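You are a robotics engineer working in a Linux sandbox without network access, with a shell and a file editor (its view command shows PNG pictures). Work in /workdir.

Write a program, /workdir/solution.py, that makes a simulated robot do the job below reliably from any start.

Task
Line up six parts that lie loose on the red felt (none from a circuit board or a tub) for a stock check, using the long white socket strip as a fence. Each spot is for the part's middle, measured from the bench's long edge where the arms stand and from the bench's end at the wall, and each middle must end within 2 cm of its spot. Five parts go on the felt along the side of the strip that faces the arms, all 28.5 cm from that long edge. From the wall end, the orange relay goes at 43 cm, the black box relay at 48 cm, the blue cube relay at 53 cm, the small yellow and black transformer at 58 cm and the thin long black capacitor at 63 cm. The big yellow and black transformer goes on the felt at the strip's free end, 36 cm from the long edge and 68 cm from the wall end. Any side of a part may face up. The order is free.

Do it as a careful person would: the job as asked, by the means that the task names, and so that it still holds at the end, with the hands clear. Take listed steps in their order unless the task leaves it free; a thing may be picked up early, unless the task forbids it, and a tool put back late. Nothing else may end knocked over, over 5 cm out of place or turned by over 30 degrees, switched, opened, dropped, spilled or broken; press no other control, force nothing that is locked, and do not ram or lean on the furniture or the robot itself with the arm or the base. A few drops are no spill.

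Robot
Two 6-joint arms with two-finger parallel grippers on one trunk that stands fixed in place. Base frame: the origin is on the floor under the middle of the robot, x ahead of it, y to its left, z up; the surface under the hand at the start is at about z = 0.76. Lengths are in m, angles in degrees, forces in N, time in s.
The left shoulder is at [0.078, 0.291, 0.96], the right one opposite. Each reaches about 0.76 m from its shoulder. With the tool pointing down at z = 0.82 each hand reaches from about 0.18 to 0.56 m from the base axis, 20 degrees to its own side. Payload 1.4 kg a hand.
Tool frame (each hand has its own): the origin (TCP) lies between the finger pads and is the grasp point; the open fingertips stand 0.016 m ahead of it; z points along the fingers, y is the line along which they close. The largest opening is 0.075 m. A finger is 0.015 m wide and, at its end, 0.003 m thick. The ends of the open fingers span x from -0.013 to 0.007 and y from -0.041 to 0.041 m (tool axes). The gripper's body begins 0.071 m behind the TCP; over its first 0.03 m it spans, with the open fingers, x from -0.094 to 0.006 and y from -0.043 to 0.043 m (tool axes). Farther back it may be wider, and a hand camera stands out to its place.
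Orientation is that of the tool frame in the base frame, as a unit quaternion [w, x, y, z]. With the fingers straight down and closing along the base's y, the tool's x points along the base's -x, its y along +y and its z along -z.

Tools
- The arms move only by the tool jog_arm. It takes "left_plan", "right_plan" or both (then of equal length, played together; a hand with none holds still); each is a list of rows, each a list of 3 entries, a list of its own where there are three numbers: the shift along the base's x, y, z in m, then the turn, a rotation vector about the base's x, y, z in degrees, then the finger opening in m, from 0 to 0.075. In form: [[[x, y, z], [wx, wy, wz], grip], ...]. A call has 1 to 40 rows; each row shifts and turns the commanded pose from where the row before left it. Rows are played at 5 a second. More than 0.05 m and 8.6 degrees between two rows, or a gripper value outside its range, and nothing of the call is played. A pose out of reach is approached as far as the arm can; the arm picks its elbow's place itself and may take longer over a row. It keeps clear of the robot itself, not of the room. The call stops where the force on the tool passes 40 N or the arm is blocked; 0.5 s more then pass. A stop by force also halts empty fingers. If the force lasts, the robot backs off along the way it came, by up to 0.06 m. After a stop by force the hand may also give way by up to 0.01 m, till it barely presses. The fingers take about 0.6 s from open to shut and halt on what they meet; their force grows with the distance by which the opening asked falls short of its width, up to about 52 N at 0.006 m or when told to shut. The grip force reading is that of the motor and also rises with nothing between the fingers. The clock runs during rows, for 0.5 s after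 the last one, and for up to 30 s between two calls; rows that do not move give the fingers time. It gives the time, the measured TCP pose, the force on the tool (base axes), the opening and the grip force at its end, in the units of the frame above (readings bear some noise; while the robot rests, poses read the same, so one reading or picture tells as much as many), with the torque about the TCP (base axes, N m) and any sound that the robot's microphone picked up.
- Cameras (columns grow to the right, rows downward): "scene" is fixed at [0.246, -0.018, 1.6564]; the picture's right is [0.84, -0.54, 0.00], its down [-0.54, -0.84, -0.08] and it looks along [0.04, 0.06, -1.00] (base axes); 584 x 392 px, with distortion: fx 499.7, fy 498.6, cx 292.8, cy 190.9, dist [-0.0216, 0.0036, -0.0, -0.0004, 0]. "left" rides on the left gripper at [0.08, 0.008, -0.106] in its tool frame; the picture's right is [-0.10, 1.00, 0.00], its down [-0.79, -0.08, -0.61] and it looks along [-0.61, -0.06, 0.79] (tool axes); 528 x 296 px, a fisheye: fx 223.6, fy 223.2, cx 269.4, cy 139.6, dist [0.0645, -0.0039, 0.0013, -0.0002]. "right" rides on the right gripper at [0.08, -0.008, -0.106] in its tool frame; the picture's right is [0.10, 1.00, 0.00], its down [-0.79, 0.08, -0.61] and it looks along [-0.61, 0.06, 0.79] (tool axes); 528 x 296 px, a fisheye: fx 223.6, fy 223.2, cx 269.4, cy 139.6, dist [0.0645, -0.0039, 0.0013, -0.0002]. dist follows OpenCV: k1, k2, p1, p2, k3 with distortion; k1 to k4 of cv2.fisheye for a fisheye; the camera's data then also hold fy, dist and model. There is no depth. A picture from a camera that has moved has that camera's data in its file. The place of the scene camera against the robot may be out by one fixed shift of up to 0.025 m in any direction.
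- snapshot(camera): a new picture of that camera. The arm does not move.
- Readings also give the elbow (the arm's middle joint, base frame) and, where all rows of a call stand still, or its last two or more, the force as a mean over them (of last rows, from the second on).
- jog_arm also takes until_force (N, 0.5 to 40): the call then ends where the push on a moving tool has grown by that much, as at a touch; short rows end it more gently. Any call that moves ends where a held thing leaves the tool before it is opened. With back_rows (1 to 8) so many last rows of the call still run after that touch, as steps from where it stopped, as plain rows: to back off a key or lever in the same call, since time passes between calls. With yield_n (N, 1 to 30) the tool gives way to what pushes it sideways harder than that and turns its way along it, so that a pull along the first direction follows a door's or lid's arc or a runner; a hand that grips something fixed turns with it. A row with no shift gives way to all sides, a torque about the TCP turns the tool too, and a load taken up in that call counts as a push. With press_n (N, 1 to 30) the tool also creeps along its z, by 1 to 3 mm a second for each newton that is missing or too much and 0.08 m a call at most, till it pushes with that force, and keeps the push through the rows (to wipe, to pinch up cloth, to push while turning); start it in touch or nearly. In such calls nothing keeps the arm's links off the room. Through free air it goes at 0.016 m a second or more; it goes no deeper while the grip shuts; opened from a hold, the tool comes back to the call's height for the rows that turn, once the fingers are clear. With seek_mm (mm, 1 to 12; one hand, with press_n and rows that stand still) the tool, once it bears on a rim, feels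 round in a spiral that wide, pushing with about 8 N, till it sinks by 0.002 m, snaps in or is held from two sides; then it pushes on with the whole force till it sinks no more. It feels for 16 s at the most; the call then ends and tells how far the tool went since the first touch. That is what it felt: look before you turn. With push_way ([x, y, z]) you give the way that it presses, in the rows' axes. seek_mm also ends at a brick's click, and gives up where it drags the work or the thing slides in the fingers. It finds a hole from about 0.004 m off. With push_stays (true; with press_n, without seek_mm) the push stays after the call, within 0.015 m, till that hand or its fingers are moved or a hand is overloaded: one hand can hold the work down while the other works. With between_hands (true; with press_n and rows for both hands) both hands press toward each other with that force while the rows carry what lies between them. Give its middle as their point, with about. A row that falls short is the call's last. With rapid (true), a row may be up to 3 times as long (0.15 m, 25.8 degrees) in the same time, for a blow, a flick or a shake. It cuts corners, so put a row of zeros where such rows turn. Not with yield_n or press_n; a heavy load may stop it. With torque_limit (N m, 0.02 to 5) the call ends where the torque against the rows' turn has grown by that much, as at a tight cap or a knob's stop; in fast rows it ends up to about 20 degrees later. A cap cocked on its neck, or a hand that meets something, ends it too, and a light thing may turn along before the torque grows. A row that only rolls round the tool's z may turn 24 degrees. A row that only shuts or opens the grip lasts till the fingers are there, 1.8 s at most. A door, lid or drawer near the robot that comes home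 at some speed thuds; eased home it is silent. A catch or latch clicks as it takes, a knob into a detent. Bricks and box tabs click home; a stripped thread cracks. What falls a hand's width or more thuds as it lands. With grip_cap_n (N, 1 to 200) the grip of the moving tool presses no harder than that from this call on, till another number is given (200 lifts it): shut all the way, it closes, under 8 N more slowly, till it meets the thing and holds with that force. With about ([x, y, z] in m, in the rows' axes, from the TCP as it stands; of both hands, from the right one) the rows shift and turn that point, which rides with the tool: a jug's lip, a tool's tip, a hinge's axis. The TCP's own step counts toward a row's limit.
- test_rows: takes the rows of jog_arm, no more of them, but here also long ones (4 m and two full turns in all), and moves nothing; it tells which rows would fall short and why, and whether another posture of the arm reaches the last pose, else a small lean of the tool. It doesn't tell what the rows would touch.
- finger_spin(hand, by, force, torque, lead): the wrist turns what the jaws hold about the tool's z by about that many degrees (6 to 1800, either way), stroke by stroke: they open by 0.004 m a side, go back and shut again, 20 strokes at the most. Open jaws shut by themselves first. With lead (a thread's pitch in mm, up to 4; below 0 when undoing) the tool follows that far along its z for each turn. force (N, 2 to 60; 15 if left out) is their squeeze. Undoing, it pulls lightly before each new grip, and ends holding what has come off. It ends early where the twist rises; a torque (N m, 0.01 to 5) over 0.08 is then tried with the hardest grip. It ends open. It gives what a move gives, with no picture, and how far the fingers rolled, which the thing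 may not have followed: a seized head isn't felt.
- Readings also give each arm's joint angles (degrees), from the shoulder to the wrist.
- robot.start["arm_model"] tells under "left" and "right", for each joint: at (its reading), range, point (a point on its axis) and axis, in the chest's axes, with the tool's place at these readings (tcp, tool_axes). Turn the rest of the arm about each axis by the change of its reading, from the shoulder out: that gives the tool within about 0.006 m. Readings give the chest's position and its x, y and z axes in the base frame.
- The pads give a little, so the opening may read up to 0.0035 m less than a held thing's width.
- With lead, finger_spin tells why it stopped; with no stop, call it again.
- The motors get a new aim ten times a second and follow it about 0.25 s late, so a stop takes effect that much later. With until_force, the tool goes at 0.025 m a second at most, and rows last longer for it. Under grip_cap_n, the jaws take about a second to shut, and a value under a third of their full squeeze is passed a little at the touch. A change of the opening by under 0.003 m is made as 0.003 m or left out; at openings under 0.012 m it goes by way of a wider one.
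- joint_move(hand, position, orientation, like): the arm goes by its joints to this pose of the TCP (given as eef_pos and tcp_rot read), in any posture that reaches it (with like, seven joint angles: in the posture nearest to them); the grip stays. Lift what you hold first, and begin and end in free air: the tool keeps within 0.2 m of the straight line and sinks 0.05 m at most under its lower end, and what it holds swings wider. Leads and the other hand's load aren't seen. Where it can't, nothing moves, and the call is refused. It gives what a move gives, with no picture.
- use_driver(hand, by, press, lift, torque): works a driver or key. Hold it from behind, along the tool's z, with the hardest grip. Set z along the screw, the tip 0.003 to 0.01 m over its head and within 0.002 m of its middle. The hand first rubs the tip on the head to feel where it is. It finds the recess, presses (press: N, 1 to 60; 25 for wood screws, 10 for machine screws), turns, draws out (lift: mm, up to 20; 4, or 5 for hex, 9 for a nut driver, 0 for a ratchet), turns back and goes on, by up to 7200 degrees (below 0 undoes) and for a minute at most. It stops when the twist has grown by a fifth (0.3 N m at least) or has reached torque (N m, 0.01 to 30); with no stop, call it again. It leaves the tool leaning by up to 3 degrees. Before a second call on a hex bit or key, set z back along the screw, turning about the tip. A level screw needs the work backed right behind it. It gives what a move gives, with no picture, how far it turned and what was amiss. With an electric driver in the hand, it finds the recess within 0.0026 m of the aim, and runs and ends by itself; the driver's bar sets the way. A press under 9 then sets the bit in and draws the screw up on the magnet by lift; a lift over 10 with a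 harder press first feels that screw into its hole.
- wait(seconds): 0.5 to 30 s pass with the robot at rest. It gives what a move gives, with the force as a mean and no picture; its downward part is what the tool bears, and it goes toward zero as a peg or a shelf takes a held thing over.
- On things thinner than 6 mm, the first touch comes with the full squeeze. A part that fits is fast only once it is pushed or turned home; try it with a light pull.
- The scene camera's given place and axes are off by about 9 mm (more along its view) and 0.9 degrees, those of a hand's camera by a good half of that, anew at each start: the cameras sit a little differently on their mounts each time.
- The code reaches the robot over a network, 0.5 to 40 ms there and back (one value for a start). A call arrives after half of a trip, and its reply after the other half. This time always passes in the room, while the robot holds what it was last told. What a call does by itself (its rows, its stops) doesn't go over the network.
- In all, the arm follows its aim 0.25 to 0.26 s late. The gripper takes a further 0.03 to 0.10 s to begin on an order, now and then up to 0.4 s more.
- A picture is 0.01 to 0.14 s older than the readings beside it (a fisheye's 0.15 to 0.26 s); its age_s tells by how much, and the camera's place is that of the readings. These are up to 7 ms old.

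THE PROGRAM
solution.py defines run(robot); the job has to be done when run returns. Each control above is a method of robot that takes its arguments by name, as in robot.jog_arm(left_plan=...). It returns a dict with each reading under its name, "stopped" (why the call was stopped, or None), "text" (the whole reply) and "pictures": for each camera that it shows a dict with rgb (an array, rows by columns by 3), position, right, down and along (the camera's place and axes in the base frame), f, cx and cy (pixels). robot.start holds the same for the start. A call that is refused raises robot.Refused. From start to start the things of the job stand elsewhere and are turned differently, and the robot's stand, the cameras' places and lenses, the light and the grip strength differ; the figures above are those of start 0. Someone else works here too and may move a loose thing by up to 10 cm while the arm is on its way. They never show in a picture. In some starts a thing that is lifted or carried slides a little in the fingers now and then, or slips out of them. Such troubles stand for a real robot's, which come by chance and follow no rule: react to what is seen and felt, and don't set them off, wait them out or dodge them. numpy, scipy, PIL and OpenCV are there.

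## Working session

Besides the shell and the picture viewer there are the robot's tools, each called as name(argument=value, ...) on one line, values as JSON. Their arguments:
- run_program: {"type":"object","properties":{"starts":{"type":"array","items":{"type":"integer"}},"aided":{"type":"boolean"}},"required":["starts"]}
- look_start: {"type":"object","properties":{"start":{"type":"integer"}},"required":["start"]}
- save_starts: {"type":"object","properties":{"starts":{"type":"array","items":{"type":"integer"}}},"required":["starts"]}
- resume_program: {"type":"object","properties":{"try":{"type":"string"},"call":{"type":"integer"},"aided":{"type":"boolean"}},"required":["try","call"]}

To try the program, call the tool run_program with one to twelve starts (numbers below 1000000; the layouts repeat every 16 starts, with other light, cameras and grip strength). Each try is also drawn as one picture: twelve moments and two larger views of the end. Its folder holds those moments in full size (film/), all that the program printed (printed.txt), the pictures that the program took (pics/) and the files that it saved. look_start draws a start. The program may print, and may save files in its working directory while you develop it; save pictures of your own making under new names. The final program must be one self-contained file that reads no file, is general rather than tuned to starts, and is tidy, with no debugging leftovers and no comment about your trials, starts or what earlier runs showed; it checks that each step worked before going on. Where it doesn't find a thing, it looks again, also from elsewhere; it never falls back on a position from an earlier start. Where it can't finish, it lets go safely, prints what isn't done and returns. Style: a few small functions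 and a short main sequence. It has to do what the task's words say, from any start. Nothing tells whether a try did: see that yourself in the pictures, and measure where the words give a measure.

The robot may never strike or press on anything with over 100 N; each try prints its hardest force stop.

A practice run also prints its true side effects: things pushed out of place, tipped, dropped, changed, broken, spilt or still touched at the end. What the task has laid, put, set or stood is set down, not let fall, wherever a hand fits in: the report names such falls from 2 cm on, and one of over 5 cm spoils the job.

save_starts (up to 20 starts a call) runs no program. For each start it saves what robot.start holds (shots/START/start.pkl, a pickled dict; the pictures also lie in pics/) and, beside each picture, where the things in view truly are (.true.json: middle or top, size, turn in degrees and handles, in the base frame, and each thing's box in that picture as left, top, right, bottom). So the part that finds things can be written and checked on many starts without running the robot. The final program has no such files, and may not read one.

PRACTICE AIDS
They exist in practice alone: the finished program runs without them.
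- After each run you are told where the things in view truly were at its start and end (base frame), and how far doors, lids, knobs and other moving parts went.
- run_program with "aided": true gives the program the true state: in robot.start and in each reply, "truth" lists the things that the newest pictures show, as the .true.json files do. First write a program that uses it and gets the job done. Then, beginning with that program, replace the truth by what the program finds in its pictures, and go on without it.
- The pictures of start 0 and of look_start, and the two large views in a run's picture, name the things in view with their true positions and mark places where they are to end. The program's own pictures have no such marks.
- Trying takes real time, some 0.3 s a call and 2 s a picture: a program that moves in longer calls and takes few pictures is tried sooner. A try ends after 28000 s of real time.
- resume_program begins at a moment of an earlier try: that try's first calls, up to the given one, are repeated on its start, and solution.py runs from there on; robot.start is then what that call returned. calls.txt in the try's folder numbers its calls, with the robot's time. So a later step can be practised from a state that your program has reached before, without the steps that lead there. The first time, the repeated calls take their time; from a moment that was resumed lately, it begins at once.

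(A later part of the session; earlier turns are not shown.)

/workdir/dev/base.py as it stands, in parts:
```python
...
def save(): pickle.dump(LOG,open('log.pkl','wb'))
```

```bash
cd /workdir; sed -n 560,997p solution.py
```

```text
        found = best_fits(sighting for part in self.parts for sighting in look_alikes(view, part))
        finger_row = view.pixels(view.tips)[:, 1].min()
        for part in self.parts:
            if self.room is not None and not any(s.part is part and s.match > 0.7 for s in found):
                crowded = look_alikes(view, part, partial(self.sees_felt, view, part), within=0.35)
                found = best_fits(found + [s for s in crowded if view.pixels(s.ray)[1] < finger_row - 8])
        return found

    def sees_felt(self, view, part, points):
        """Whether the view would show bare felt at these points, were the part not there."""
        heights = FELT + np.array([0, 0.005, 0.01, 0.015, 0.02, 0.027])[:, None]
        return ramp(self.clearance(view.land(view.local(points)[..., None, :], heights), part), 0.001, 0.003)

    def track(self, part, view, sightings):
        """Confirm the part's place, give it up if the felt there is bare, or take up a new one."""
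        doubt = self.doubt(view.arm)
        if part.stay:
            near = [s for s in sightings if np.linalg.norm(s.centre - part.stay.centre) < doubt]
            if near:
                part.stay.sightings.append(near[0])
                part.stay.confirmed = len(self.views)
                return
            foot = square_grid(np.r_[part.stay.centre[:2], FELT], 15, (doubt - 0.007) / 7)
            if view.sample("felt", foot).min() > 0.5:
                part.stay = None
        for sighting in sightings:
            if sighting.match > 0.7 and (self.room is None or self.is_plausible(sighting)):
                self.note(part, sighting.centre, [sighting])
                return

    def is_plausible(self, sighting):
        """Seen from near, not far from where the part lately was, and not where another lately was."""
        for part in self.parts:
            if part.stay and len(self.views) - part.stay.confirmed < 12:
                apart = np.linalg.norm(sighting.centre - part.stay.centre)
                if apart > 0.04 if part is sighting.part else apart < 0.011:
                    return False
        return sighting.distance < 0.43

    def note(self, part, centre, sightings):
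        part.stay = Stay(centre, len(self.views), sightings)
        self.stays.append(part.stay)

    def outline(self, view):
        """The near part of the felt's outline: its rays, where they land and their planes."""
        points = view.land(view.outline, FELT)
        good = np.linalg.norm(view.local(points), axis=1) < 1
        # From beside the bench, the felt seems to end at the foot of its front face instead of at the long edge.
        if self.bench and self.bench.measure(view.pose[:3, 3])[0] < 0.005:
            good &= self.bench.measure(points)[:, 0] > 0.03 + self.doubt(view.arm)
        return view.outline[good], points[good], view.outline_planes[good] @ view.pose[:3, :3].T

    def find_bench(self):
        """Seek the edges afresh; True if both are sure. An unseen wall is put where the felt seen so far ends."""
        _, points, planes = map(np.concatenate, zip(*map(self.outline, self.views)))
        # A stretch of outline counts once, however many pictures show it.
        once = np.unique(np.c_[points[:, :2] // 0.02, planes.any(1)], axis=0, return_index=True)[1]
        points, planes = points[once], planes[once]
        # The robot stands outside the long edge and inside the other two.
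        lines, trials = np.arange(0, 1.3, 0.005) * [[1], [-1], [-1]], []
        for angle in range(-70, 71):
            turned = Bench(angle=angle)
            inward = turned.measure(points).T[[0, 1, 0]] * [[1], [1], [-1]]
            parallel = np.abs(turned.measure(unit(planes[:, :2])).T[[0, 1, 0]]) > 0.97
            (front, wall, back), votes = zip(*map(outermost_line, lines, inward, parallel))
            trials.append((sum(votes), *votes[:2], *turned.locate(np.array([front, wall])), angle, -back - front))
        _, at_long_edge, at_wall, *values = max(trials)
        if at_long_edge >= 10:
            self.bench = Bench(*values)
            Fit(self).apply()
        return min(at_long_edge, at_wall) >= 10

    def edge_rays(self):
        """Outline rays that end on one of the bench's edges, with their view and edge."""
        found = [np.zeros((0, 5))]
        for k, view in enumerate(self.views if self.bench else []):
            (rays, points, planes), doubt = self.outline(view), self.doubt(view.arm)
            past_platform = np.min([(np.abs(view.land(rays, height)) - PLATFORM)[:, :2].max(1)
                                    for height in (PLATFORM_UNDERSIDE, PLATFORM[2])], 0) > 0.01 + doubt / 2
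            for edge, plane in enumerate(self.bench.planes(view.pose[:3, 3], [0, 1, 2])):
                on = past_platform & (np.abs(rays @ (plane @ view.pose[:3, :3])) < 0.03 + doubt)
                on &= (np.abs(planes @ plane) > 0.99) & (self.bench.measure(points)[:, 1 - edge % 2] > 0)
                found.append(np.c_[rays[on], np.tile((k, edge), (on.sum(), 1))])
        found = np.concatenate(found)
        return found[:, :3], found[:, 3].astype(int), found[:, 4].astype(int)

    def map_obstacles(self):
        """Signed distance to whatever else stands on the bench: wherever no view has shown felt."""
        bare = sum(view.sample("felt", FLOOR_PLAN) > 0.6 for view in self.views if view.pose[2, 3] > FELT + 0.15) >= 2
        bare |= self.bench.measure(FLOOR_PLAN)[..., 0] < 0.008
        for part in self.parts:
            if part.stay:
                apart = np.linalg.norm((FLOOR_PLAN - part.stay.centre)[..., :2], axis=2)
                bare |= apart < 0.5 * np.hypot(*part.size[:2]) + 0.003
        taken = ndimage.binary_opening(~bare, iterations=2)
        self.room = CELL * (ndimage.distance_transform_edt(~taken) - ndimage.distance_transform_edt(taken))

    def clearance(self, points, ignore):
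        """The least gap of each set of points to the fixed things, the robot's platform and the other parts."""
        cells = np.clip(np.rint((points - FLOOR_PLAN[0, 0])[..., :2] / CELL), 0, np.array(self.room.shape) - 1)
        beside, height = self.room[cells[..., 0].astype(int), cells[..., 1].astype(int)], points[..., 2] - FELT
        # Fixed things are taken to be 25 mm high at their rim and to rise inward from there.
        gaps = [np.maximum(beside, 0.7 * (height - 0.025 + np.maximum(beside, -0.04))),
                (np.abs(points) - PLATFORM).max(-1) - 0.004]
        for part in self.parts:
            if part.stay and part is not ignore:
                gaps.append((np.abs((points - part.stay.centre) @ about_z(part.stay.yaw)) - part.size / 2).max(-1))
        return np.min(gaps, 0).min(-1)

    def on_spot(self, part):
        return bool(part.stay) and np.linalg.norm(
            np.abs(self.bench.measure(part.stay.centre) - part.spot) + MEASURING_ERROR) < TOLERANCE

    def strays(self):
        return [part for part in self.parts if part.stay and not self.on_spot(part)]

    def hems_in_stray(self, part, place):
        """Whether the part, at that place, is in the fingers' way to another that has yet to be moved."""
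        others = [other for other in self.strays() if other is not part]
        return any(np.linalg.norm(other.stay.centre[:2] - place) < 0.045 for other in others)


# ---------------------------------------------------------------- planning

@dataclass
class Plan:
    cost: float
    arm: Arm
    part: Part
    pick: np.ndarray
    place: np.ndarray
    width: float


def combinations(*values):
    return [grid.ravel() for grid in np.meshgrid(*values)]


def hand_points(width, slack):
    """Tool-frame points on the wedge-shaped fingers, opened round each width, and on the camera."""
    depth, along, outward, side = combinations([0, 0.008, 0.016, 0.027, 0.04, 0.055, 0.07], [0, 0.3, 0.65, 1],
                                               [0, 1], [-1, 1])
    across = side * (np.asarray(width)[..., None] / 2 + outward * (slack + 0.003 + 0.5 * depth))
    fingers = np.stack(np.broadcast_arrays(0.007 - along * (0.02 + 0.7 * depth), across, 0.016 - depth), -1)
    camera = CAMERA + np.transpose(combinations([-0.018, 0.018], [-0.025, 0, 0.025], [0.015, -0.02, -0.06]))
    body = np.transpose(combinations([-0.094, -0.05, 0.006], [-0.045, 0.045], [-0.071]))
    rest = np.r_[camera, body]
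    return np.concatenate([fingers, np.broadcast_to(rest, fingers.shape[:-2] + rest.shape)], -2)


def load_points(part):
    """Points round the foot of a part that is held in line with the hand: (ahead, aside, up)."""
    half = part.size[:2] / 2 if part.slender else part.size[[0, 0]] / 2
    return np.transpose(combinations([-1, 0, 1], [-1, 0, 1], [0])) * np.r_[half, 0]


def ahead(headings):
    return about_z(headings)[..., 0]


def grip_poses(part, places, headings, leans):
    """Tool poses that put the pads on either side of a part, with the fingertips just clear of the felt."""
    turn = tool_turn(headings, leans)
    lowest = (turn[:, 2] @ np.transpose([(0.007, 0, 0.016), (-0.013, 0, 0.016)])).min(1)
    tip_height = max(0.003, part.size[2] - 0.017)
    return rigid(turn, np.c_[places - 0.01 * turn[:, :2, 2], FELT + tip_height - lowest])


def hover(poses):
    """Drawn back along the fingers to where the hand camera sees the place well."""
    poses = poses.copy()
    poses[..., :3, 3] += poses[..., :3, 2] * HOVER_HEIGHT / poses[..., 2:3, 2]
    return poses


def reach_cost(world, arm, poses):
    room = np.minimum(arm.solve(poses)[1], arm.solve(hover(poses))[1] + 3)
    other = next(a for a in world.arms if a is not arm)
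    apart = np.linalg.norm(poses[:, :2, 3] - rest_pose(world, other)[:2, 3], axis=1)
    cost = 3 * ramp(room, 22, 5) + 4 * ramp(apart, 0.26, 0.19) + np.abs(tool_angles(poses)[:, 1] - 20) / 25
    return np.where((room > 5) & (apart > 0.19), cost, np.inf)


def gap_cost(gap):
    return np.where(gap > 0, 5 * ramp(gap, 0.008, 0), np.inf)


def pick_options(world, arm, part):
    """Grips on the part where it lies: poses, the widths they close on, how far short of its middle, and costs."""
    twists, leans, setbacks = combinations(np.arange(-180, 180, 15), np.arange(-30, 50, 5), [0, 0.006, 0.01])
    headings = (part.stay.yaw + twists + 180) % 360 - 180
    centre, (cos, sin) = part.stay.centre, np.abs([np.cos(np.radians(twists)), np.sin(np.radians(twists))])
    poses = grip_poses(part, (centre - setbacks[:, None] * ahead(headings))[:, :2], headings, leans)
    widths = sin * part.size[0] + cos * part.size[1]
    # Close square to the faces: across a slender part, and not on pins.
    cost = 8 * sin * cos + 10 * part.slender * sin ** 2 + (0.5 + 7 * part.side_pins) * cos ** 2 + setbacks / 0.0025
    cost += reach_cost(world, arm, poses) + np.where(np.abs(headings) < 165, 0, np.inf)
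    cost += np.abs(headings - tool_angles(arm.pose())[0]) / 150
    for used, heading in part.tried:
        cost += 1 + 2 * (used is arm) * (np.abs(headings - heading) < 35)
    poses, widths, setbacks, cost = (array[cost < 25] for array in (poses, widths, setbacks, cost))
    eyes = carry(hover(poses), CAMERA[None])
    line_of_sight = centre + (eyes - centre) * np.linspace(0.1, 0.6, 11)[:, None]
    cost += gap_cost(world.clearance(carry(poses, hand_points(widths, GRIP_SLACK)), part))
    return poses, widths, setbacks, cost + 5 * ramp(world.clearance(line_of_sight, part), 0.008, -0.004)


def place_options(world, arm, part, targets, target_costs):
    """Ways to set the part down at one of some bench places: poses and their costs."""
    which, headings, leans = combinations(np.arange(len(targets)), np.arange(-150, 151, 15), np.arange(-30, 50, 5))
    places = world.bench.locate(targets)[which]
    poses = grip_poses(part, places, headings, leans)
    cost = reach_cost(world, arm, poses) + target_costs[which]
    poses, places, headings, cost = (array[np.isfinite(cost)] for array in (poses, places, headings, cost))
    width = part.size[1 if part.slender else 0]
    load = np.c_[places, np.full(len(places), FELT)][:, None] + load_points(part) @ about_z(-headings)
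    points = np.concatenate([carry(poses, hand_points(width, RELEASE_SLACK)), load], 1)
    return poses, cost + gap_cost(world.clearance(points, part))


def way_is_clear(world, part, pick, place, width):
    path = waypoints(raised(pick, CARRY_HEIGHT), raised(place, CARRY_HEIGHT), 0.01)
    foot = np.r_[part.stay.centre[:2], FELT] + load_points(part) @ about_z(-tool_angles(pick)[0])
    points = np.r_[hand_points(width, 0), carry(np.linalg.inv(pick), foot)]
    return world.clearance(carry(path, points), part).min() > 0.002


def plan_move(world, arm, part, targets, target_costs):
    """The cheapest way for this arm to take the part to one of the targets, or None."""
    picks, widths, setbacks, pick_costs = pick_options(world, arm, part)
    if not np.isfinite(pick_costs).any():
        return None
    places, place_costs = place_options(world, arm, part, targets, target_costs)
    if not len(places):
        return None
    (pick_headings, pick_leans, _), (place_headings, place_leans, _) = tool_angles(picks).T, tool_angles(places).T
    tipping = np.abs(pick_leans[:, None] - place_leans)
    costs = (pick_costs[:, None] + place_costs + np.where(tipping < 16, tipping / 6, np.inf)
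             + np.abs(pick_headings[:, None] - place_headings) / 200)
    for best in np.argsort(costs, axis=None)[:60]:
        i, j = np.unravel_index(best, costs.shape)
        place = raised(places[j], 0.5 * part.size[0] * np.sin(np.radians(tipping[i, j])))
        place = shifted(place, -setbacks[i] * ahead(place_headings[j]))
        if np.isfinite(costs[i, j]) and way_is_clear(world, part, picks[i], place, widths[i]):
            return Plan(costs[i, j], arm, part, picks[i], place, widths[i])
    return None


def plan_to_spot(world, arm, part):
    nudges = np.array([(0, 0), (-5, 0), (0, 4), (0, -4), (-9, 0), (0, 7), (0, -7), (-6, 5), (-6, -5)]) / 1000
    costs = np.linalg.norm(nudges, axis=1) / 0.003 + 12 * world.hems_in_stray(part, world.bench.locate(part.spot))
    return plan_move(world, arm, part, part.spot + nudges, costs)


def plan_aside(world, arm, part):
    """To open felt in the middle, from where the part is easier to take and is in nothing's way."""
    targets = np.transpose(combinations([0.12, 0.18], np.arange(0.44, 0.72, 0.05)))
    targets = targets[np.linalg.norm(targets - world.bench.measure(part.stay.centre), axis=1) > 0.05]
    return plan_move(world, arm, part, targets, np.linalg.norm(targets - part.spot, axis=1) / 0.05)


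def cheapest(plans):
    return min(filter(None, plans), key=lambda plan: plan.cost - 200 * plan.part.size[2], default=None)


# ---------------------------------------------------------------- looking and handling

def rest_pose(world, arm):
    """Up and out to the arm's own side, but well off the wall."""
    places = np.c_[np.full(4, 0.28), np.sign(arm.base[1]) * np.array([0.3, 0.26, 0.22, 0.18])]
    clear = [place for place in places if world.bench and world.bench.measure(place)[1] > 0.285]
    return rigid(tool_turn(0, 10), np.r_[clear[0] if clear else places[-1], 0.98])


def rest(world, arm):
    if arm.distance_to(rest_pose(world, arm)) > 0.03:
        arm.move(rest_pose(world, arm), step=0.04)


def look_from(world, arm, pose):
    for other in world.arms:
        if other is not arm:
            rest(world, other)
    arm.move(pose, step=0.04)
    if arm.read("opening") < OPEN - 0.003:
        arm.set_fingers(OPEN)
    world.add(arm.photograph())
    return world.views[-1]


def viewpoint(world, arm, spot, turn, lean, height):
    """A pose in easy reach from which the hand camera looks toward a place on the bench."""
    target = np.r_[world.bench.locate(np.array(spot)), FELT]
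    way = target[:2] - arm.base
    tool = tool_turn(np.degrees(np.arctan2(way[1], way[0])) + turn, lean)
    gaze = tool @ (-0.34, 0, 0.94)
    place = target + gaze * height / gaze[2] - tool @ CAMERA
    place[:2] = world.bench.locate(np.maximum(world.bench.measure(place), (-np.inf, 0.3)))
    out = np.maximum(place[:2], (0.26, -np.inf)) - arm.base
    place[:2] = arm.base + unit(out) * np.clip(np.linalg.norm(out), 0.27, 0.4 + lean / 400)
    return rigid(tool, place)


VIEWPOINTS = [((0.29, 0.49), 0, 25, 0.21), ((0.31, 0.64), 0, 25, 0.21), ((0.20, 0.56), 55, 10, 0.28),
              ((0.20, 0.56), -55, 10, 0.28), ((0.15, 0.68), -30, 20, 0.22), ((0.20, 0.30), 40, 15, 0.30)]
WALL_VIEWPOINTS = [((0.25, 0.15), -30, 25, 0.27), ((0.25, 0.15), 0, 30, 0.25)]


def get_bearings(world):
    """Look round for the bench, toward its wall end, then all over the felt; True once its edges are sure."""
    left, right = world.arms
    for headings in ((-60, 0, 60), (-100, 30, 100)):
        for arm, heading in itertools.product((right, left), headings):
            look_from(world, arm, rigid(tool_turn(heading, 15), (0.34, np.sign(arm.base[1]) * 0.17, 0.98)))
        world.find_bench()
        if world.bench:
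            for view in WALL_VIEWPOINTS:
                look_from(world, left, viewpoint(world, left, *view))
                world.find_bench()
            for arm, view in itertools.product((left, right), VIEWPOINTS):
                look_from(world, arm, viewpoint(world, arm, *view))
            if world.find_bench():
                return True
    return False


def count_parts(world, swing):
    """Look over the felt until every part has been seen afresh; returns those that were not."""
    fresh, unseen = [], world.parts
    for arm, (spot, turn, lean, height) in itertools.product(world.arms, VIEWPOINTS):
        if unseen:
            fresh.append(look_from(world, arm, viewpoint(world, arm, spot, turn + swing, lean, height)))
            unseen = [part for part in world.parts if not any(part.seen_in(view) for view in fresh)]
    return unseen


def line_up_on(world, plan, planner):
    """Hover over the part and look, planning anew until the grip rests on a close picture."""
    for _ in range(4):
        view = look_from(world, plan.arm, hover(plan.pick))
        if not plan.part.seen_in(view):
            return None
        sighting = plan.part.stay.sightings[-1]
        plan.part.stay.centre = sighting.centre
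        plan = planner(world, plan.arm, plan.part)
        if not plan or (plan.arm.distance_to(hover(plan.pick)) < 0.05 and sighting.distance < 0.32
                        and np.linalg.norm(turn_between(plan.arm.pose(), plan.pick)) < 35):
            return plan
    return None


def lower(arm, goal):
    """Come straight down, the last stretch slowly; True if the hand got there or met the felt just short of it."""
    arm.move(raised(goal, 0.015), step=0.012, within=0.004)
    if not arm.move(goal, step=0.005, within=0.003, tries=1) and arm.distance_to(goal) < 0.01:
        arm.move(goal, tries=1)
    return arm.distance_to(goal) < 0.0065


def holds(arm, part):
    return part.size.min() - 0.006 < arm.read("opening") < np.hypot(*part.size[:2]) + 0.003


def let_go(arm, on_pins):
    """Open and rise. A finger can wedge between pins, so after a grip on them rock it free first."""
    arm.set_fingers(arm.read("opening") + 2 * RELEASE_SLACK + 0.002)
    pose = arm.pose()
    for tilt in (12, -12, 0) if on_pins else ():
        arm.move(rigid(tool_turn(*tool_angles(pose) + (0, 0, tilt)), pose[:3, 3] - (0, 0, abs(tilt) / 4000)), tries=1)
    arm.move(raised(pose, CARRY_HEIGHT), step=0.01)


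def transfer(world, plan):
    """Pick the part up and set it down as planned; False if any step fails."""
    arm, part = plan.arm, plan.part
    arm.move(hover(plan.pick))
    arm.set_fingers(plan.width + 2 * GRIP_SLACK)
    if not (arm.move(raised(plan.pick, CARRY_HEIGHT), step=0.02, within=0.005, tries=3) and lower(arm, plan.pick)):
        arm.move(raised(plan.pick, CARRY_HEIGHT), step=0.01)
        return False
    arm.set_fingers(0)
    on_pins = part.side_pins and abs(ahead(part.stay.yaw) @ plan.pick[:3, 1]) < 0.85
    in_hand, part.stay = carry(np.linalg.inv(plan.pick), part.stay.centre[None]), None
    arrived = all(holds(arm, part) and arm.move(raised(pose, CARRY_HEIGHT), step=step, within=0.008, tries=3)
                  for pose, step in ((plan.pick, 0.008), (plan.place, 0.02)))
    if holds(arm, part):
        if not arrived:
            arm.move(raised(plan.pick, CARRY_HEIGHT), step=0.02)
        lower(arm, plan.place if arrived else plan.pick)
    done = holds(arm, part) and arrived
    if done:
        world.note(part, carry(arm.pose(), in_hand)[0], [])
    let_go(arm, on_pins)
    return done


def handle(world, plan, planner):
    """One attempt at a part, ending with a look at the result."""
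    arm, part, heading = plan.arm, plan.part, tool_angles(plan.pick)[0]
    plan = line_up_on(world, plan, planner)
    part.tried.append((arm, heading))
    if plan:
        transfer(world, plan)
        look_from(world, arm, hover(raised(arm.pose(), -CARRY_HEIGHT)))


def next_move(world):
    """The best move to a spot, else one that makes room, with the planner that found it."""
    world.map_obstacles()
    strays = world.strays()
    in_the_way = [part for part in world.parts if part.stay and world.hems_in_stray(part, part.stay.centre[:2])]
    for planner, parts, tries in ((plan_to_spot, strays, 8), (plan_aside, strays, 6), (plan_aside, in_the_way, 6)):
        plan = cheapest(planner(world, arm, part) for arm in world.arms for part in parts if len(part.tried) < tries)
        if plan:
            return plan, planner
    return None


def line_up(world):
    """Work until a fresh count shows every part on its spot; returns the parts that it does not."""
    for swing in (0, 25, -25, 45, -45) * 2:
        located = [part for part in world.parts if part.stay]
        while all(part.stay for part in located) and (move := next_move(world)):
            handle(world, *move)
        unseen = count_parts(world, swing)
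        undone = [part for part in world.parts if part in unseen or not world.on_spot(part)]
        if not undone:
            break
    return undone


def run(robot):
    world = World([Arm(robot, "left"), Arm(robot, "right")], wanted_parts())
    undone = line_up(world) if get_bearings(world) else world.parts
    for arm in world.arms:
        rest(world, arm)
    for part in undone:
        print(f"Not done: the {part.name} was not seen on its spot.")
```

```bash
cd /workdir/dev; cat same.py; cat build.sh; ls
```

```text
# the clean program against a log: are its calls the same?
from rb import *
import sys
class Replay:
    class Refused(Exception): pass
    def __init__(s,d):
        st,s.log=pickle.load(open(f'/workdir/runs/{d}/log.pkl','rb')); s.start=unpack(st); s.start.pop('truth',None); s.k=0; s.worst=0
    def __getattr__(s,name):
        def call(**kw):
            n,k2,r=s.log[s.k]; s.k+=1; assert n==name and kw.keys()==k2.keys(),(s.k,n,name)
            for key in kw:
                if 'plan' in key:
                    A,B=(np.array([[*a,*b,c] for a,b,c in p]) for p in (kw[key],k2[key])); s.worst=max(s.worst,np.abs(A.sum(0)-B.sum(0))[:3].max())
            r=unpack(r); r.pop('truth',None); return r
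        return call
for d in sys.argv[1:]:
    r=Replay(d); sol.run(r); print(d,r.k,len(r.log),'worst shift difference',r.worst,flush=True)
#!/bin/bash
cd /workdir/dev
cat p1.py p2.py p3.py > sol.py
cat sol.py devtail.py > soldev.py
if [ "$1" = final ]; then cp sol.py ../solution.py; else cp soldev.py ../solution.py; fi
python -c "import ast;ast.parse(open('/workdir/solution.py').read())"; wc -l sol.py
A.pkl
A2.pkl
B.pkl
B2.pkl
C05.pkl
a.txt
b.txt
ba.py
ba2.py
base.py
build.sh
cache.py
cam.py
carry.py
devtail.py
droptail.py
e1.py
e2.py
ev.py
fr.pkl
fr.py
fr2.py
grips.py
gt.py
gt_003_start0.pkl
kin.py
m_left0.png
m_left1.png
m_right0.png
m_right1.png
m_scene0.png
m_scene1.png
m_scene2.png
m_scene3.png
mkwc.py
mont.py
o0.txt
o1.txt
obs.py
obs_003_start0.pkl
obs_005_start12.pkl
obs_005_start4.pkl
obs_005_start5.pkl
obs_005_start7.pkl
off.pkl
p1.bak
p1.py
p1_v10.py
p1_v11.py
p1_v12.py
p2.bak
p2.py
p2_v10.py
p2_v11.py
p2_v12.py
p3.py
p3_v10.py
p3_v11.py
p3_v12.py
pics.py
plot.py
poses_003_start0.pkl
poses_005_start12.pkl
poses_005_start4.pkl
poses_005_start5.pkl
poses_005_start7.pkl
rb.py
res.py
same.py
sol.py
sol_v11.py
soldev.py
t.png
t1.py
t2.png
t2.py
t3.py
t4.py
t5.py
t6.py
t7.py
t8.py
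t9.py
tips.py
touchtail.py
truth.py
u1.pkl
u1.py
u2.py
u3.py
u4.py
u5.py
u6.py
u7.py
u8.py
u9.py
v1.py
vis.py
w1.py
w2.py
w3.py
w4.py
w5.py
w6.py
w7.py
w8.py
wc
wc.py
x1.py
x10.py
x11.py
x12.py
x13.py
x14.py
x15.py
x16.py
x17.py
x2.py
x20.py
x21.py
x22.py
x23.py
x24.py
x25.py
x26.py
x27.py
x28.py
x29.py
x3.py
x30.py
x31.py
x4.py
x5.py
x6.py
x7.py
x8.py
x9.py
z.py
```

```bash
cd /workdir/runs/020_start4104; ls film; ls pics | grep png | tr '\n' ' '; python - <<'E'
from PIL import Image, ImageDraw
import glob
fs=sorted(glob.glob('pics/*left*.png'))[-16:]
W,H=528,296
im=Image.new('RGB',(W*3,H*6))
for i,f in enumerate(fs):
    p=Image.open(f).convert('RGB').resize((W,H)); ImageDraw.Draw(p).text((5,5),f,fill='yellow'); im.paste(p,((i%3)*W,(i//3)*H))
im.save('/workdir/dev/t.png')
E
```

```text
00_0s.png
01_25s.png
02_46s.png
03_72s.png
04_105s.png
05_144s.png
06_181s.png
07_228s.png
08_285s.png
09_359s.png
10_425s.png
11_512s.png
000_left.png 000_right.png 000_scene.png 005_right.png 009_right.png 013_right.png 018_left.png 022_left.png 026_left.png 031_left.png 035_left.png 039_left.png 043_left.png 047_left.png 051_left.png 055_left.png 059_left.png 065_right.png 068_right.png 072_right.png 076_right.png 079_right.png 083_right.png 088_left.png 108_left.png 112_left.png 131_left.png 134_left.png 138_left.png 141_left.png 145_left.png 164_left.png 167_left.png 185_left.png 189_left.png 206_left.png 210_left.png 227_left.png 231_left.png 234_left.png 237_left.png 240_left.png 244_left.png 
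```

View /workdir/dev/t.png

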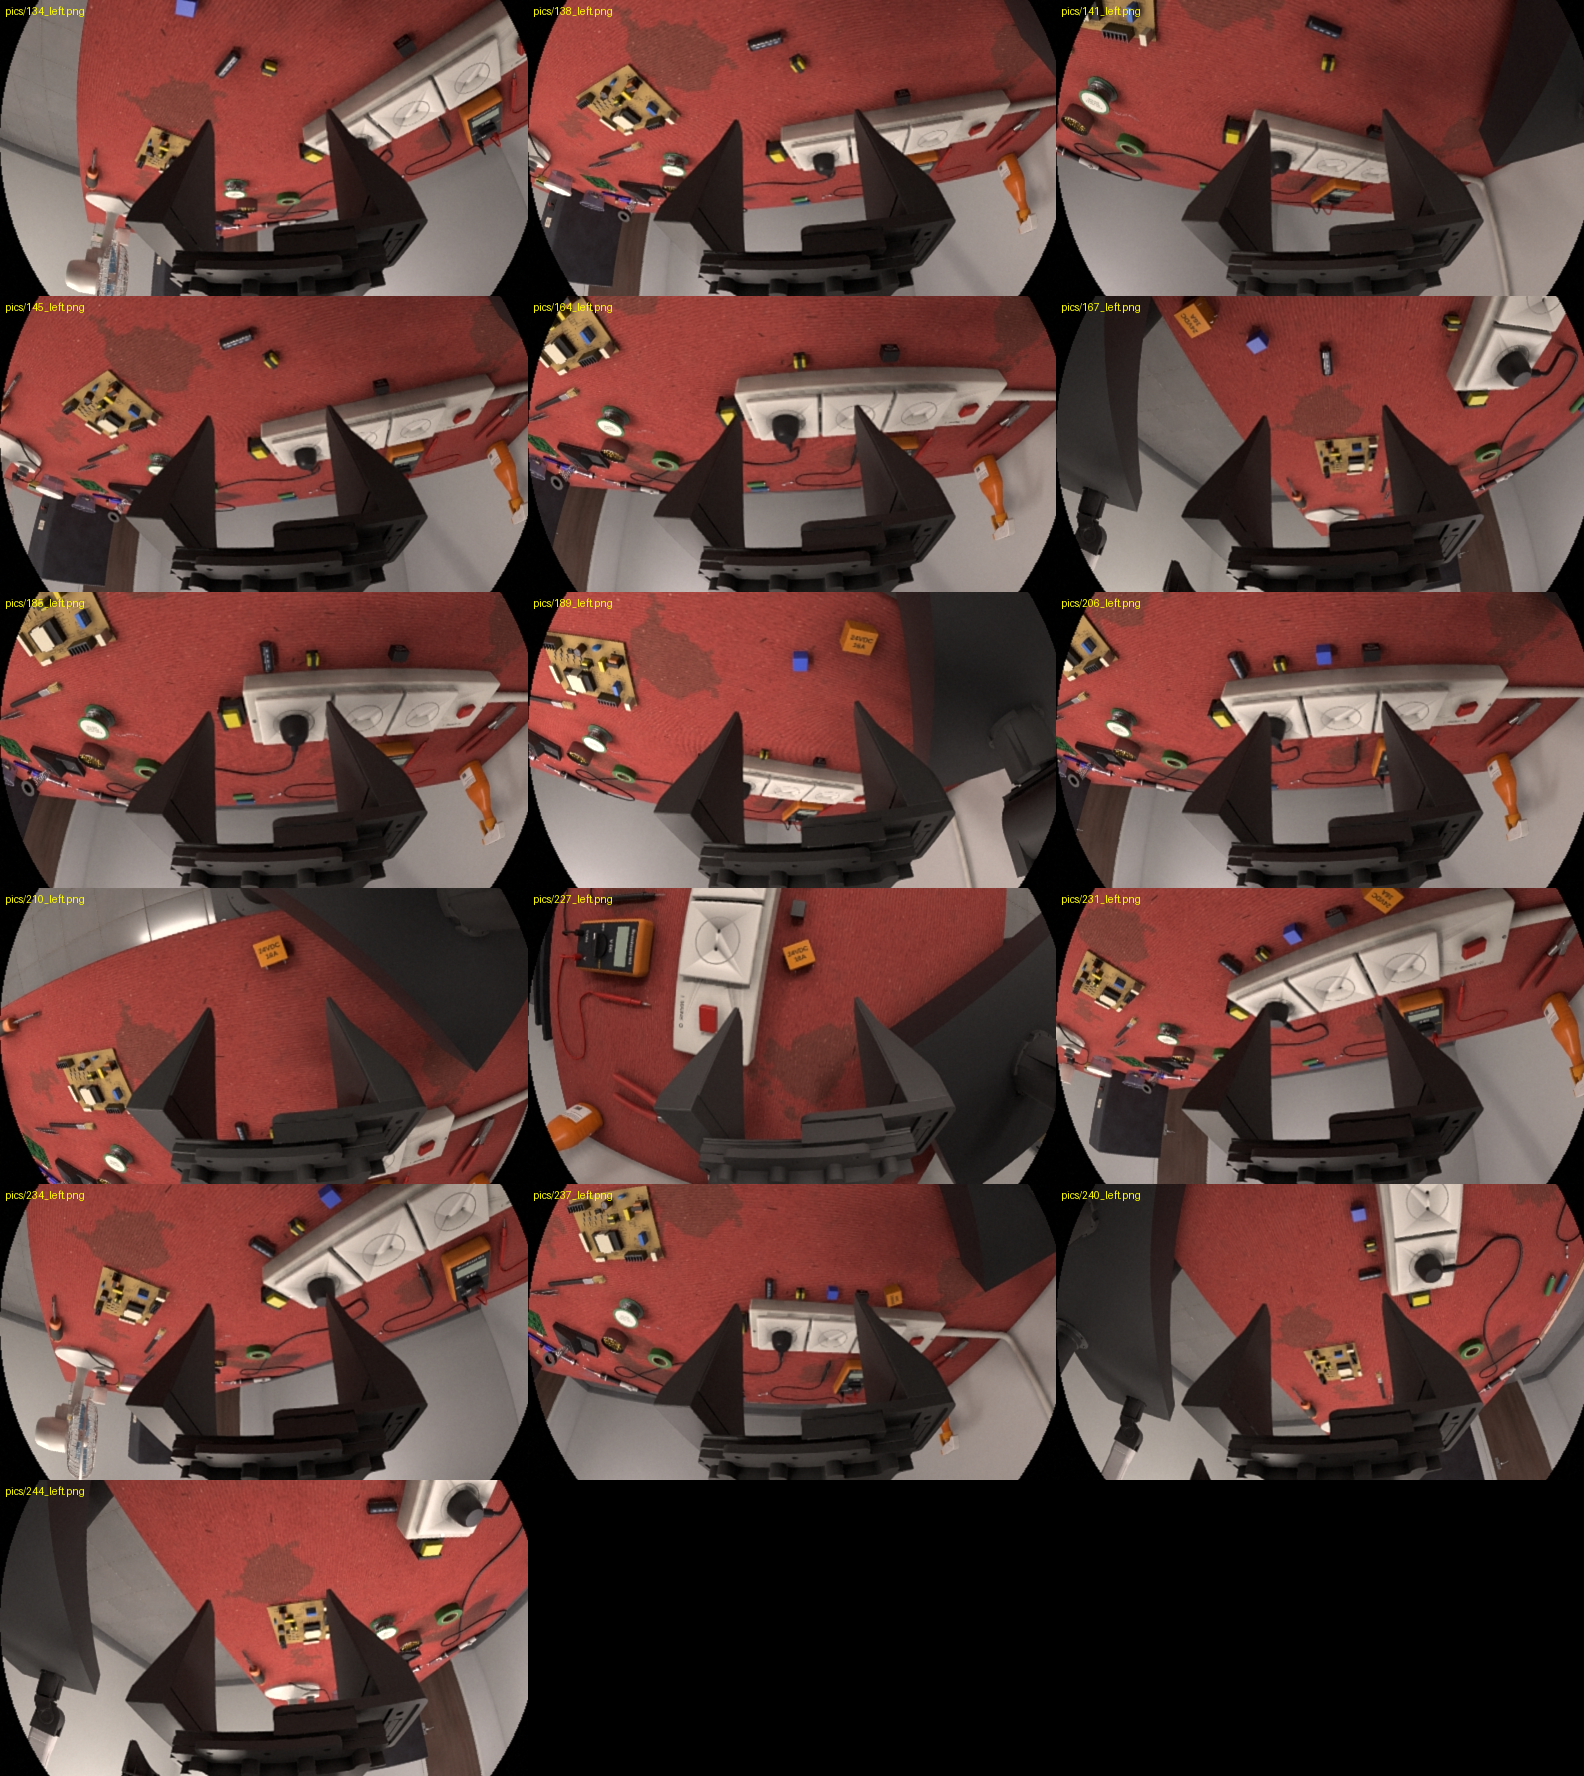

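```bash
cd /workdir/runs; python - <<'E'
import glob,itertools
for d in sorted(glob.glob('019_start*')+glob.glob('020_start*')):
    L=[l.split() for l in open(d+'/calls.txt')]
    runs=[]
    for k,g in itertools.groupby(L,key=lambda l:l[3]=='jog_arm'):
        g=list(g)
        if k and len(g)>4: runs.append((int(g[0][0]),len(g)))
    print(d,len(L),'snapshots',sum(l[3]=='snapshot' for l in L),'handlings',len(runs),runs, set(' '.join(l[4:]) for l in L)-{''})
E
```

```text
019_start4096 224 snapshots 41 handlings 7 [(68, 16), (90, 10), (106, 14), (126, 14), (145, 15), (165, 16), (186, 14)] set()
019_start4097 189 snapshots 34 handlings 6 [(69, 15), (89, 14), (108, 14), (127, 14), (146, 14), (166, 14)] set()
019_start4098 195 snapshots 34 handlings 6 [(69, 15), (89, 15), (109, 16), (131, 17), (153, 14), (173, 14)] set()
019_start4099 189 snapshots 34 handlings 6 [(69, 14), (89, 14), (109, 14), (129, 14), (148, 14), (167, 14)] set()
019_start4100 207 snapshots 37 handlings 7 [(69, 14), (88, 14), (107, 14), (126, 14), (145, 14), (164, 8), (181, 17)] set()
019_start4101 190 snapshots 34 handlings 6 [(68, 15), (89, 15), (110, 14), (130, 14), (149, 14), (168, 14)] set()
019_start4102 195 snapshots 34 handlings 6 [(69, 14), (88, 14), (107, 15), (128, 16), (149, 15), (170, 17)] set()
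019_start4103 224 snapshots 43 handlings 7 [(68, 14), (87, 14), (106, 10), (121, 15), (141, 14), (160, 14), (182, 14)] set()
020_start4104 205 snapshots 40 handlings 6 [(69, 14), (88, 14), (116, 15), (136, 14), (155, 14), (174, 14)] set()
020_start4105 228 snapshots 38 handlings 8 [(69, 14), (88, 14), (107, 14), (126, 10), (141, 14), (160, 15), (181, 14), (205, 17)] set()
020_start4106 189 snapshots 34 handlings 6 [(68, 14), (88, 14), (107, 14), (126, 15), (146, 14), (166, 14)] set()
020_start4107 191 snapshots 34 handlings 6 [(68, 14), (88, 14), (107, 14), (126, 14), (146, 14), (166, 17)] set()
020_start4108 207 snapshots 36 handlings 7 [(69, 14), (89, 14), (109, 15), (130, 14), (149, 10), (165, 14), (184, 14)] set()
020_start4109 198 snapshots 37 handlings 6 [(68, 14), (88, 14), (108, 14), (127, 15), (147, 14), (166, 14)] set()
020_start4110 189 snapshots 34 handlings 6 [(68, 15), (89, 14), (108, 14), (128, 14), (148, 14), (167, 14)] set()
020_start4111 187 snapshots 34 handlings 6 [(68, 15), (89, 14), (108, 14), (127, 14), (146, 14), (165, 14)] set()
```

```bash
cd /workdir/runs; cat > ../dev/ab.py <<'E'
import glob,itertools,json,sys
from PIL import Image, ImageDraw
W,H=528,296
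rows=[]
for d in sys.argv[1:]:
    L=[l.split() for l in open(d+'/calls.txt')]
    snaps=[int(l[0]) for l in L if l[3]=='snapshot']
    pics=sorted(glob.glob(d+'/pics/*.png'))[3:]
    assert len(pics)==len(snaps),(len(pics),len(snaps))
    for k,g in itertools.groupby(L,key=lambda l:l[3]=='jog_arm'):
        g=list(g)
        if k and 4<len(g)<13:
            i=sum(s<int(g[0][0]) for s in snaps)
            print(d,[(l[0],l[1]) for l in g])
            rows.append(pics[i-1:i+2])
im=Image.new('RGB',(W*3,H*len(rows)))
for r,fs in enumerate(rows):
    for c,f in enumerate(fs):
        p=Image.open(f).convert('RGB').resize((W,H)); ImageDraw.Draw(p).text((5,5),f,fill='yellow'); im.paste(p,(c*W,r*H))
im.save('/workdir/dev/t.png')
E
python ../dev/ab.py 019_start4096 019_start4100 019_start4103 020_start4105 020_start4108
```

```text
019_start4096 [('90', '246.1'), ('91', '250.1'), ('92', '252.8'), ('93', '254.7'), ('94', '257.1'), ('95', '259.8'), ('96', '261.1'), ('97', '263.6'), ('98', '265.8'), ('99', '267.3')]
019_start4100 [('164', '449.6'), ('165', '451.9'), ('166', '454.8'), ('167', '456.8'), ('168', '458.5'), ('169', '460.4'), ('170', '462.7'), ('171', '464.1')]
019_start4103 [('106', '293.0'), ('107', '296.9'), ('108', '299.9'), ('109', '301.8'), ('110', '304.2'), ('111', '306.7'), ('112', '308.1'), ('113', '310.6'), ('114', '312.8'), ('115', '314.4')]
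020_start4105 [('126', '317.4'), ('127', '321.4'), ('128', '324.2'), ('129', '326.1'), ('130', '328.5'), ('131', '331.2'), ('132', '332.5'), ('133', '335.1'), ('134', '337.2'), ('135', '338.8')]
020_start4108 [('149', '378.3'), ('150', '382.2'), ('151', '385.0'), ('152', '386.9'), ('153', '389.2'), ('154', '391.9'), ('155', '393.2'), ('156', '395.7'), ('157', '397.9'), ('158', '399.4')]
```

View /workdir/dev/t.png

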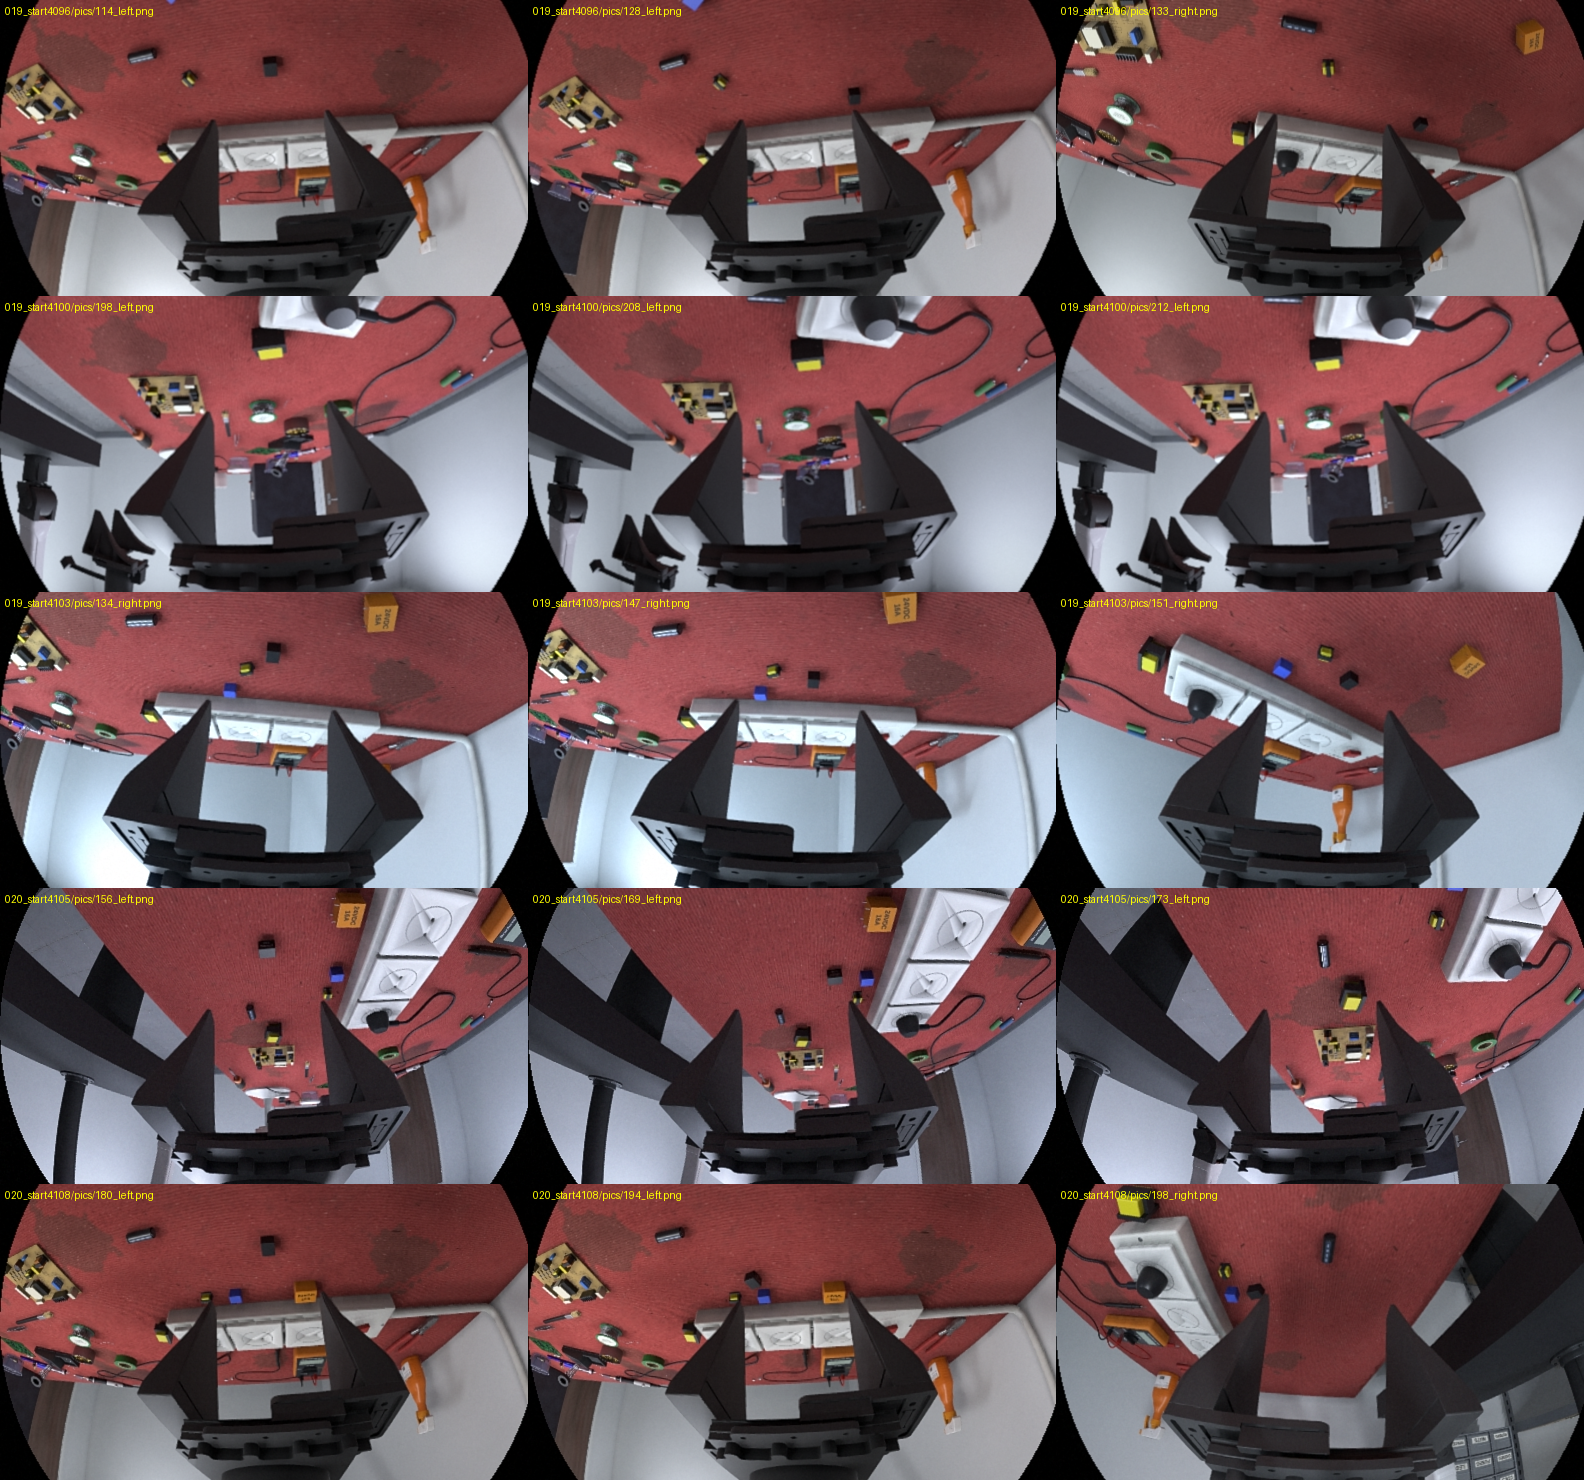

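```bash
cd /workdir/runs/020_start4105; python - <<'E'
from PIL import Image, ImageDraw
import glob
fs=sorted(glob.glob('pics/*.png'))[-12:]
W,H=528,296
im=Image.new('RGB',(W*3,H*4))
for i,f in enumerate(fs):
    p=Image.open(f).convert('RGB').resize((W,H)); ImageDraw.Draw(p).text((5,5),f,fill='yellow'); im.paste(p,((i%3)*W,(i//3)*H))
im.save('/workdir/dev/t.png')
import numpy as np
# end positions as reported: orange, black, blue, small, capacitor, big ; bench middle and turn
R={4104:((.785,.092,135),[(.279,.447),(.325,.417),(.36,.38),(.401,.35),(.431,.311),(.522,.325)]),
4105:((.62,-.34,90),[(.522,.261),(.525,.21),(.528,.157),(.522,.111),(.525,.06),(.599,.003)]),
4106:((.57,-.39,90),[(.48,.206),(.475,.158),(.473,.108),(.476,.057),(.472,.013),(.551,-.039)]),
4107:((.57,-.44,90),[(.472,.159),(.476,.109),(.473,.062),(.473,.01),(.475,-.037),(.551,-.098)]),
4108:((.57,-.44,90),[(.476,.155),(.475,.112),(.474,.057),(.474,.013),(.474,-.036),(.548,-.093)]),
4109:((.127,-.608,45),[(.483,-.124),(.448,-.156),(.412,-.19),(.376,-.225),(.34,-.258),(.357,-.351)]),
4110:((.52,-.39,90),[(.423,.209),(.423,.154),(.422,.108),(.425,.06),(.425,.016),(.498,-.043)]),
4111:((.52,-.39,90),[(.434,.21),(.425,.156),(.421,.108),(.426,.056),(.424,.007),(.498,-.04)])}
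off=np.array([(-.095,.6),(-.095,.55),(-.095,.5),(-.095,.45),(-.095,.4),(-.02,.35)])
for s,((x,y,t),P) in R.items():
    a=np.radians(t-90); M=np.array([[np.cos(a),-np.sin(a)],[np.sin(a),np.cos(a)]])
    print(s,np.round(1000*np.linalg.norm(np.array(P)-((x,y)+off@M.T),axis=1),1))
E
cd /workdir; cmp solution.py runs/020_start4111/solution.py && cmp solution.py runs/019_start4096/solution.py && echo same file; grep -nE "open\(|pickle|truth|print\(|import " solution.py
```

```text
4104 [14.7  5.1  4.6  7.1  5.2  1.4]
4105 [3.2 0.  4.2 3.2 0.  7.1]
4106 [6.4 2.  2.8 3.2 4.2 1.4]
4107 [3.2 1.4 2.8 2.  3.  8.1]
4108 [5.1 2.  3.2 3.2 4.1 3.6]
4109 [7.5 4.1 3.1 3.1 2.7 5.7]
4110 [2.2 6.3 3.6 0.  6.  3.6]
4111 [9.  4.  4.5 4.1 3.2 2. ]
same file
11:import itertools
12:from dataclasses import dataclass, field
13:from functools import partial
15:import cv2
16:import numpy as np
17:from scipy import ndimage
18:from scipy.optimize import least_squares
19:from scipy.spatial.transform import Rotation
997:        print(f"Not done: the {part.name} was not seen on its spot.")
```

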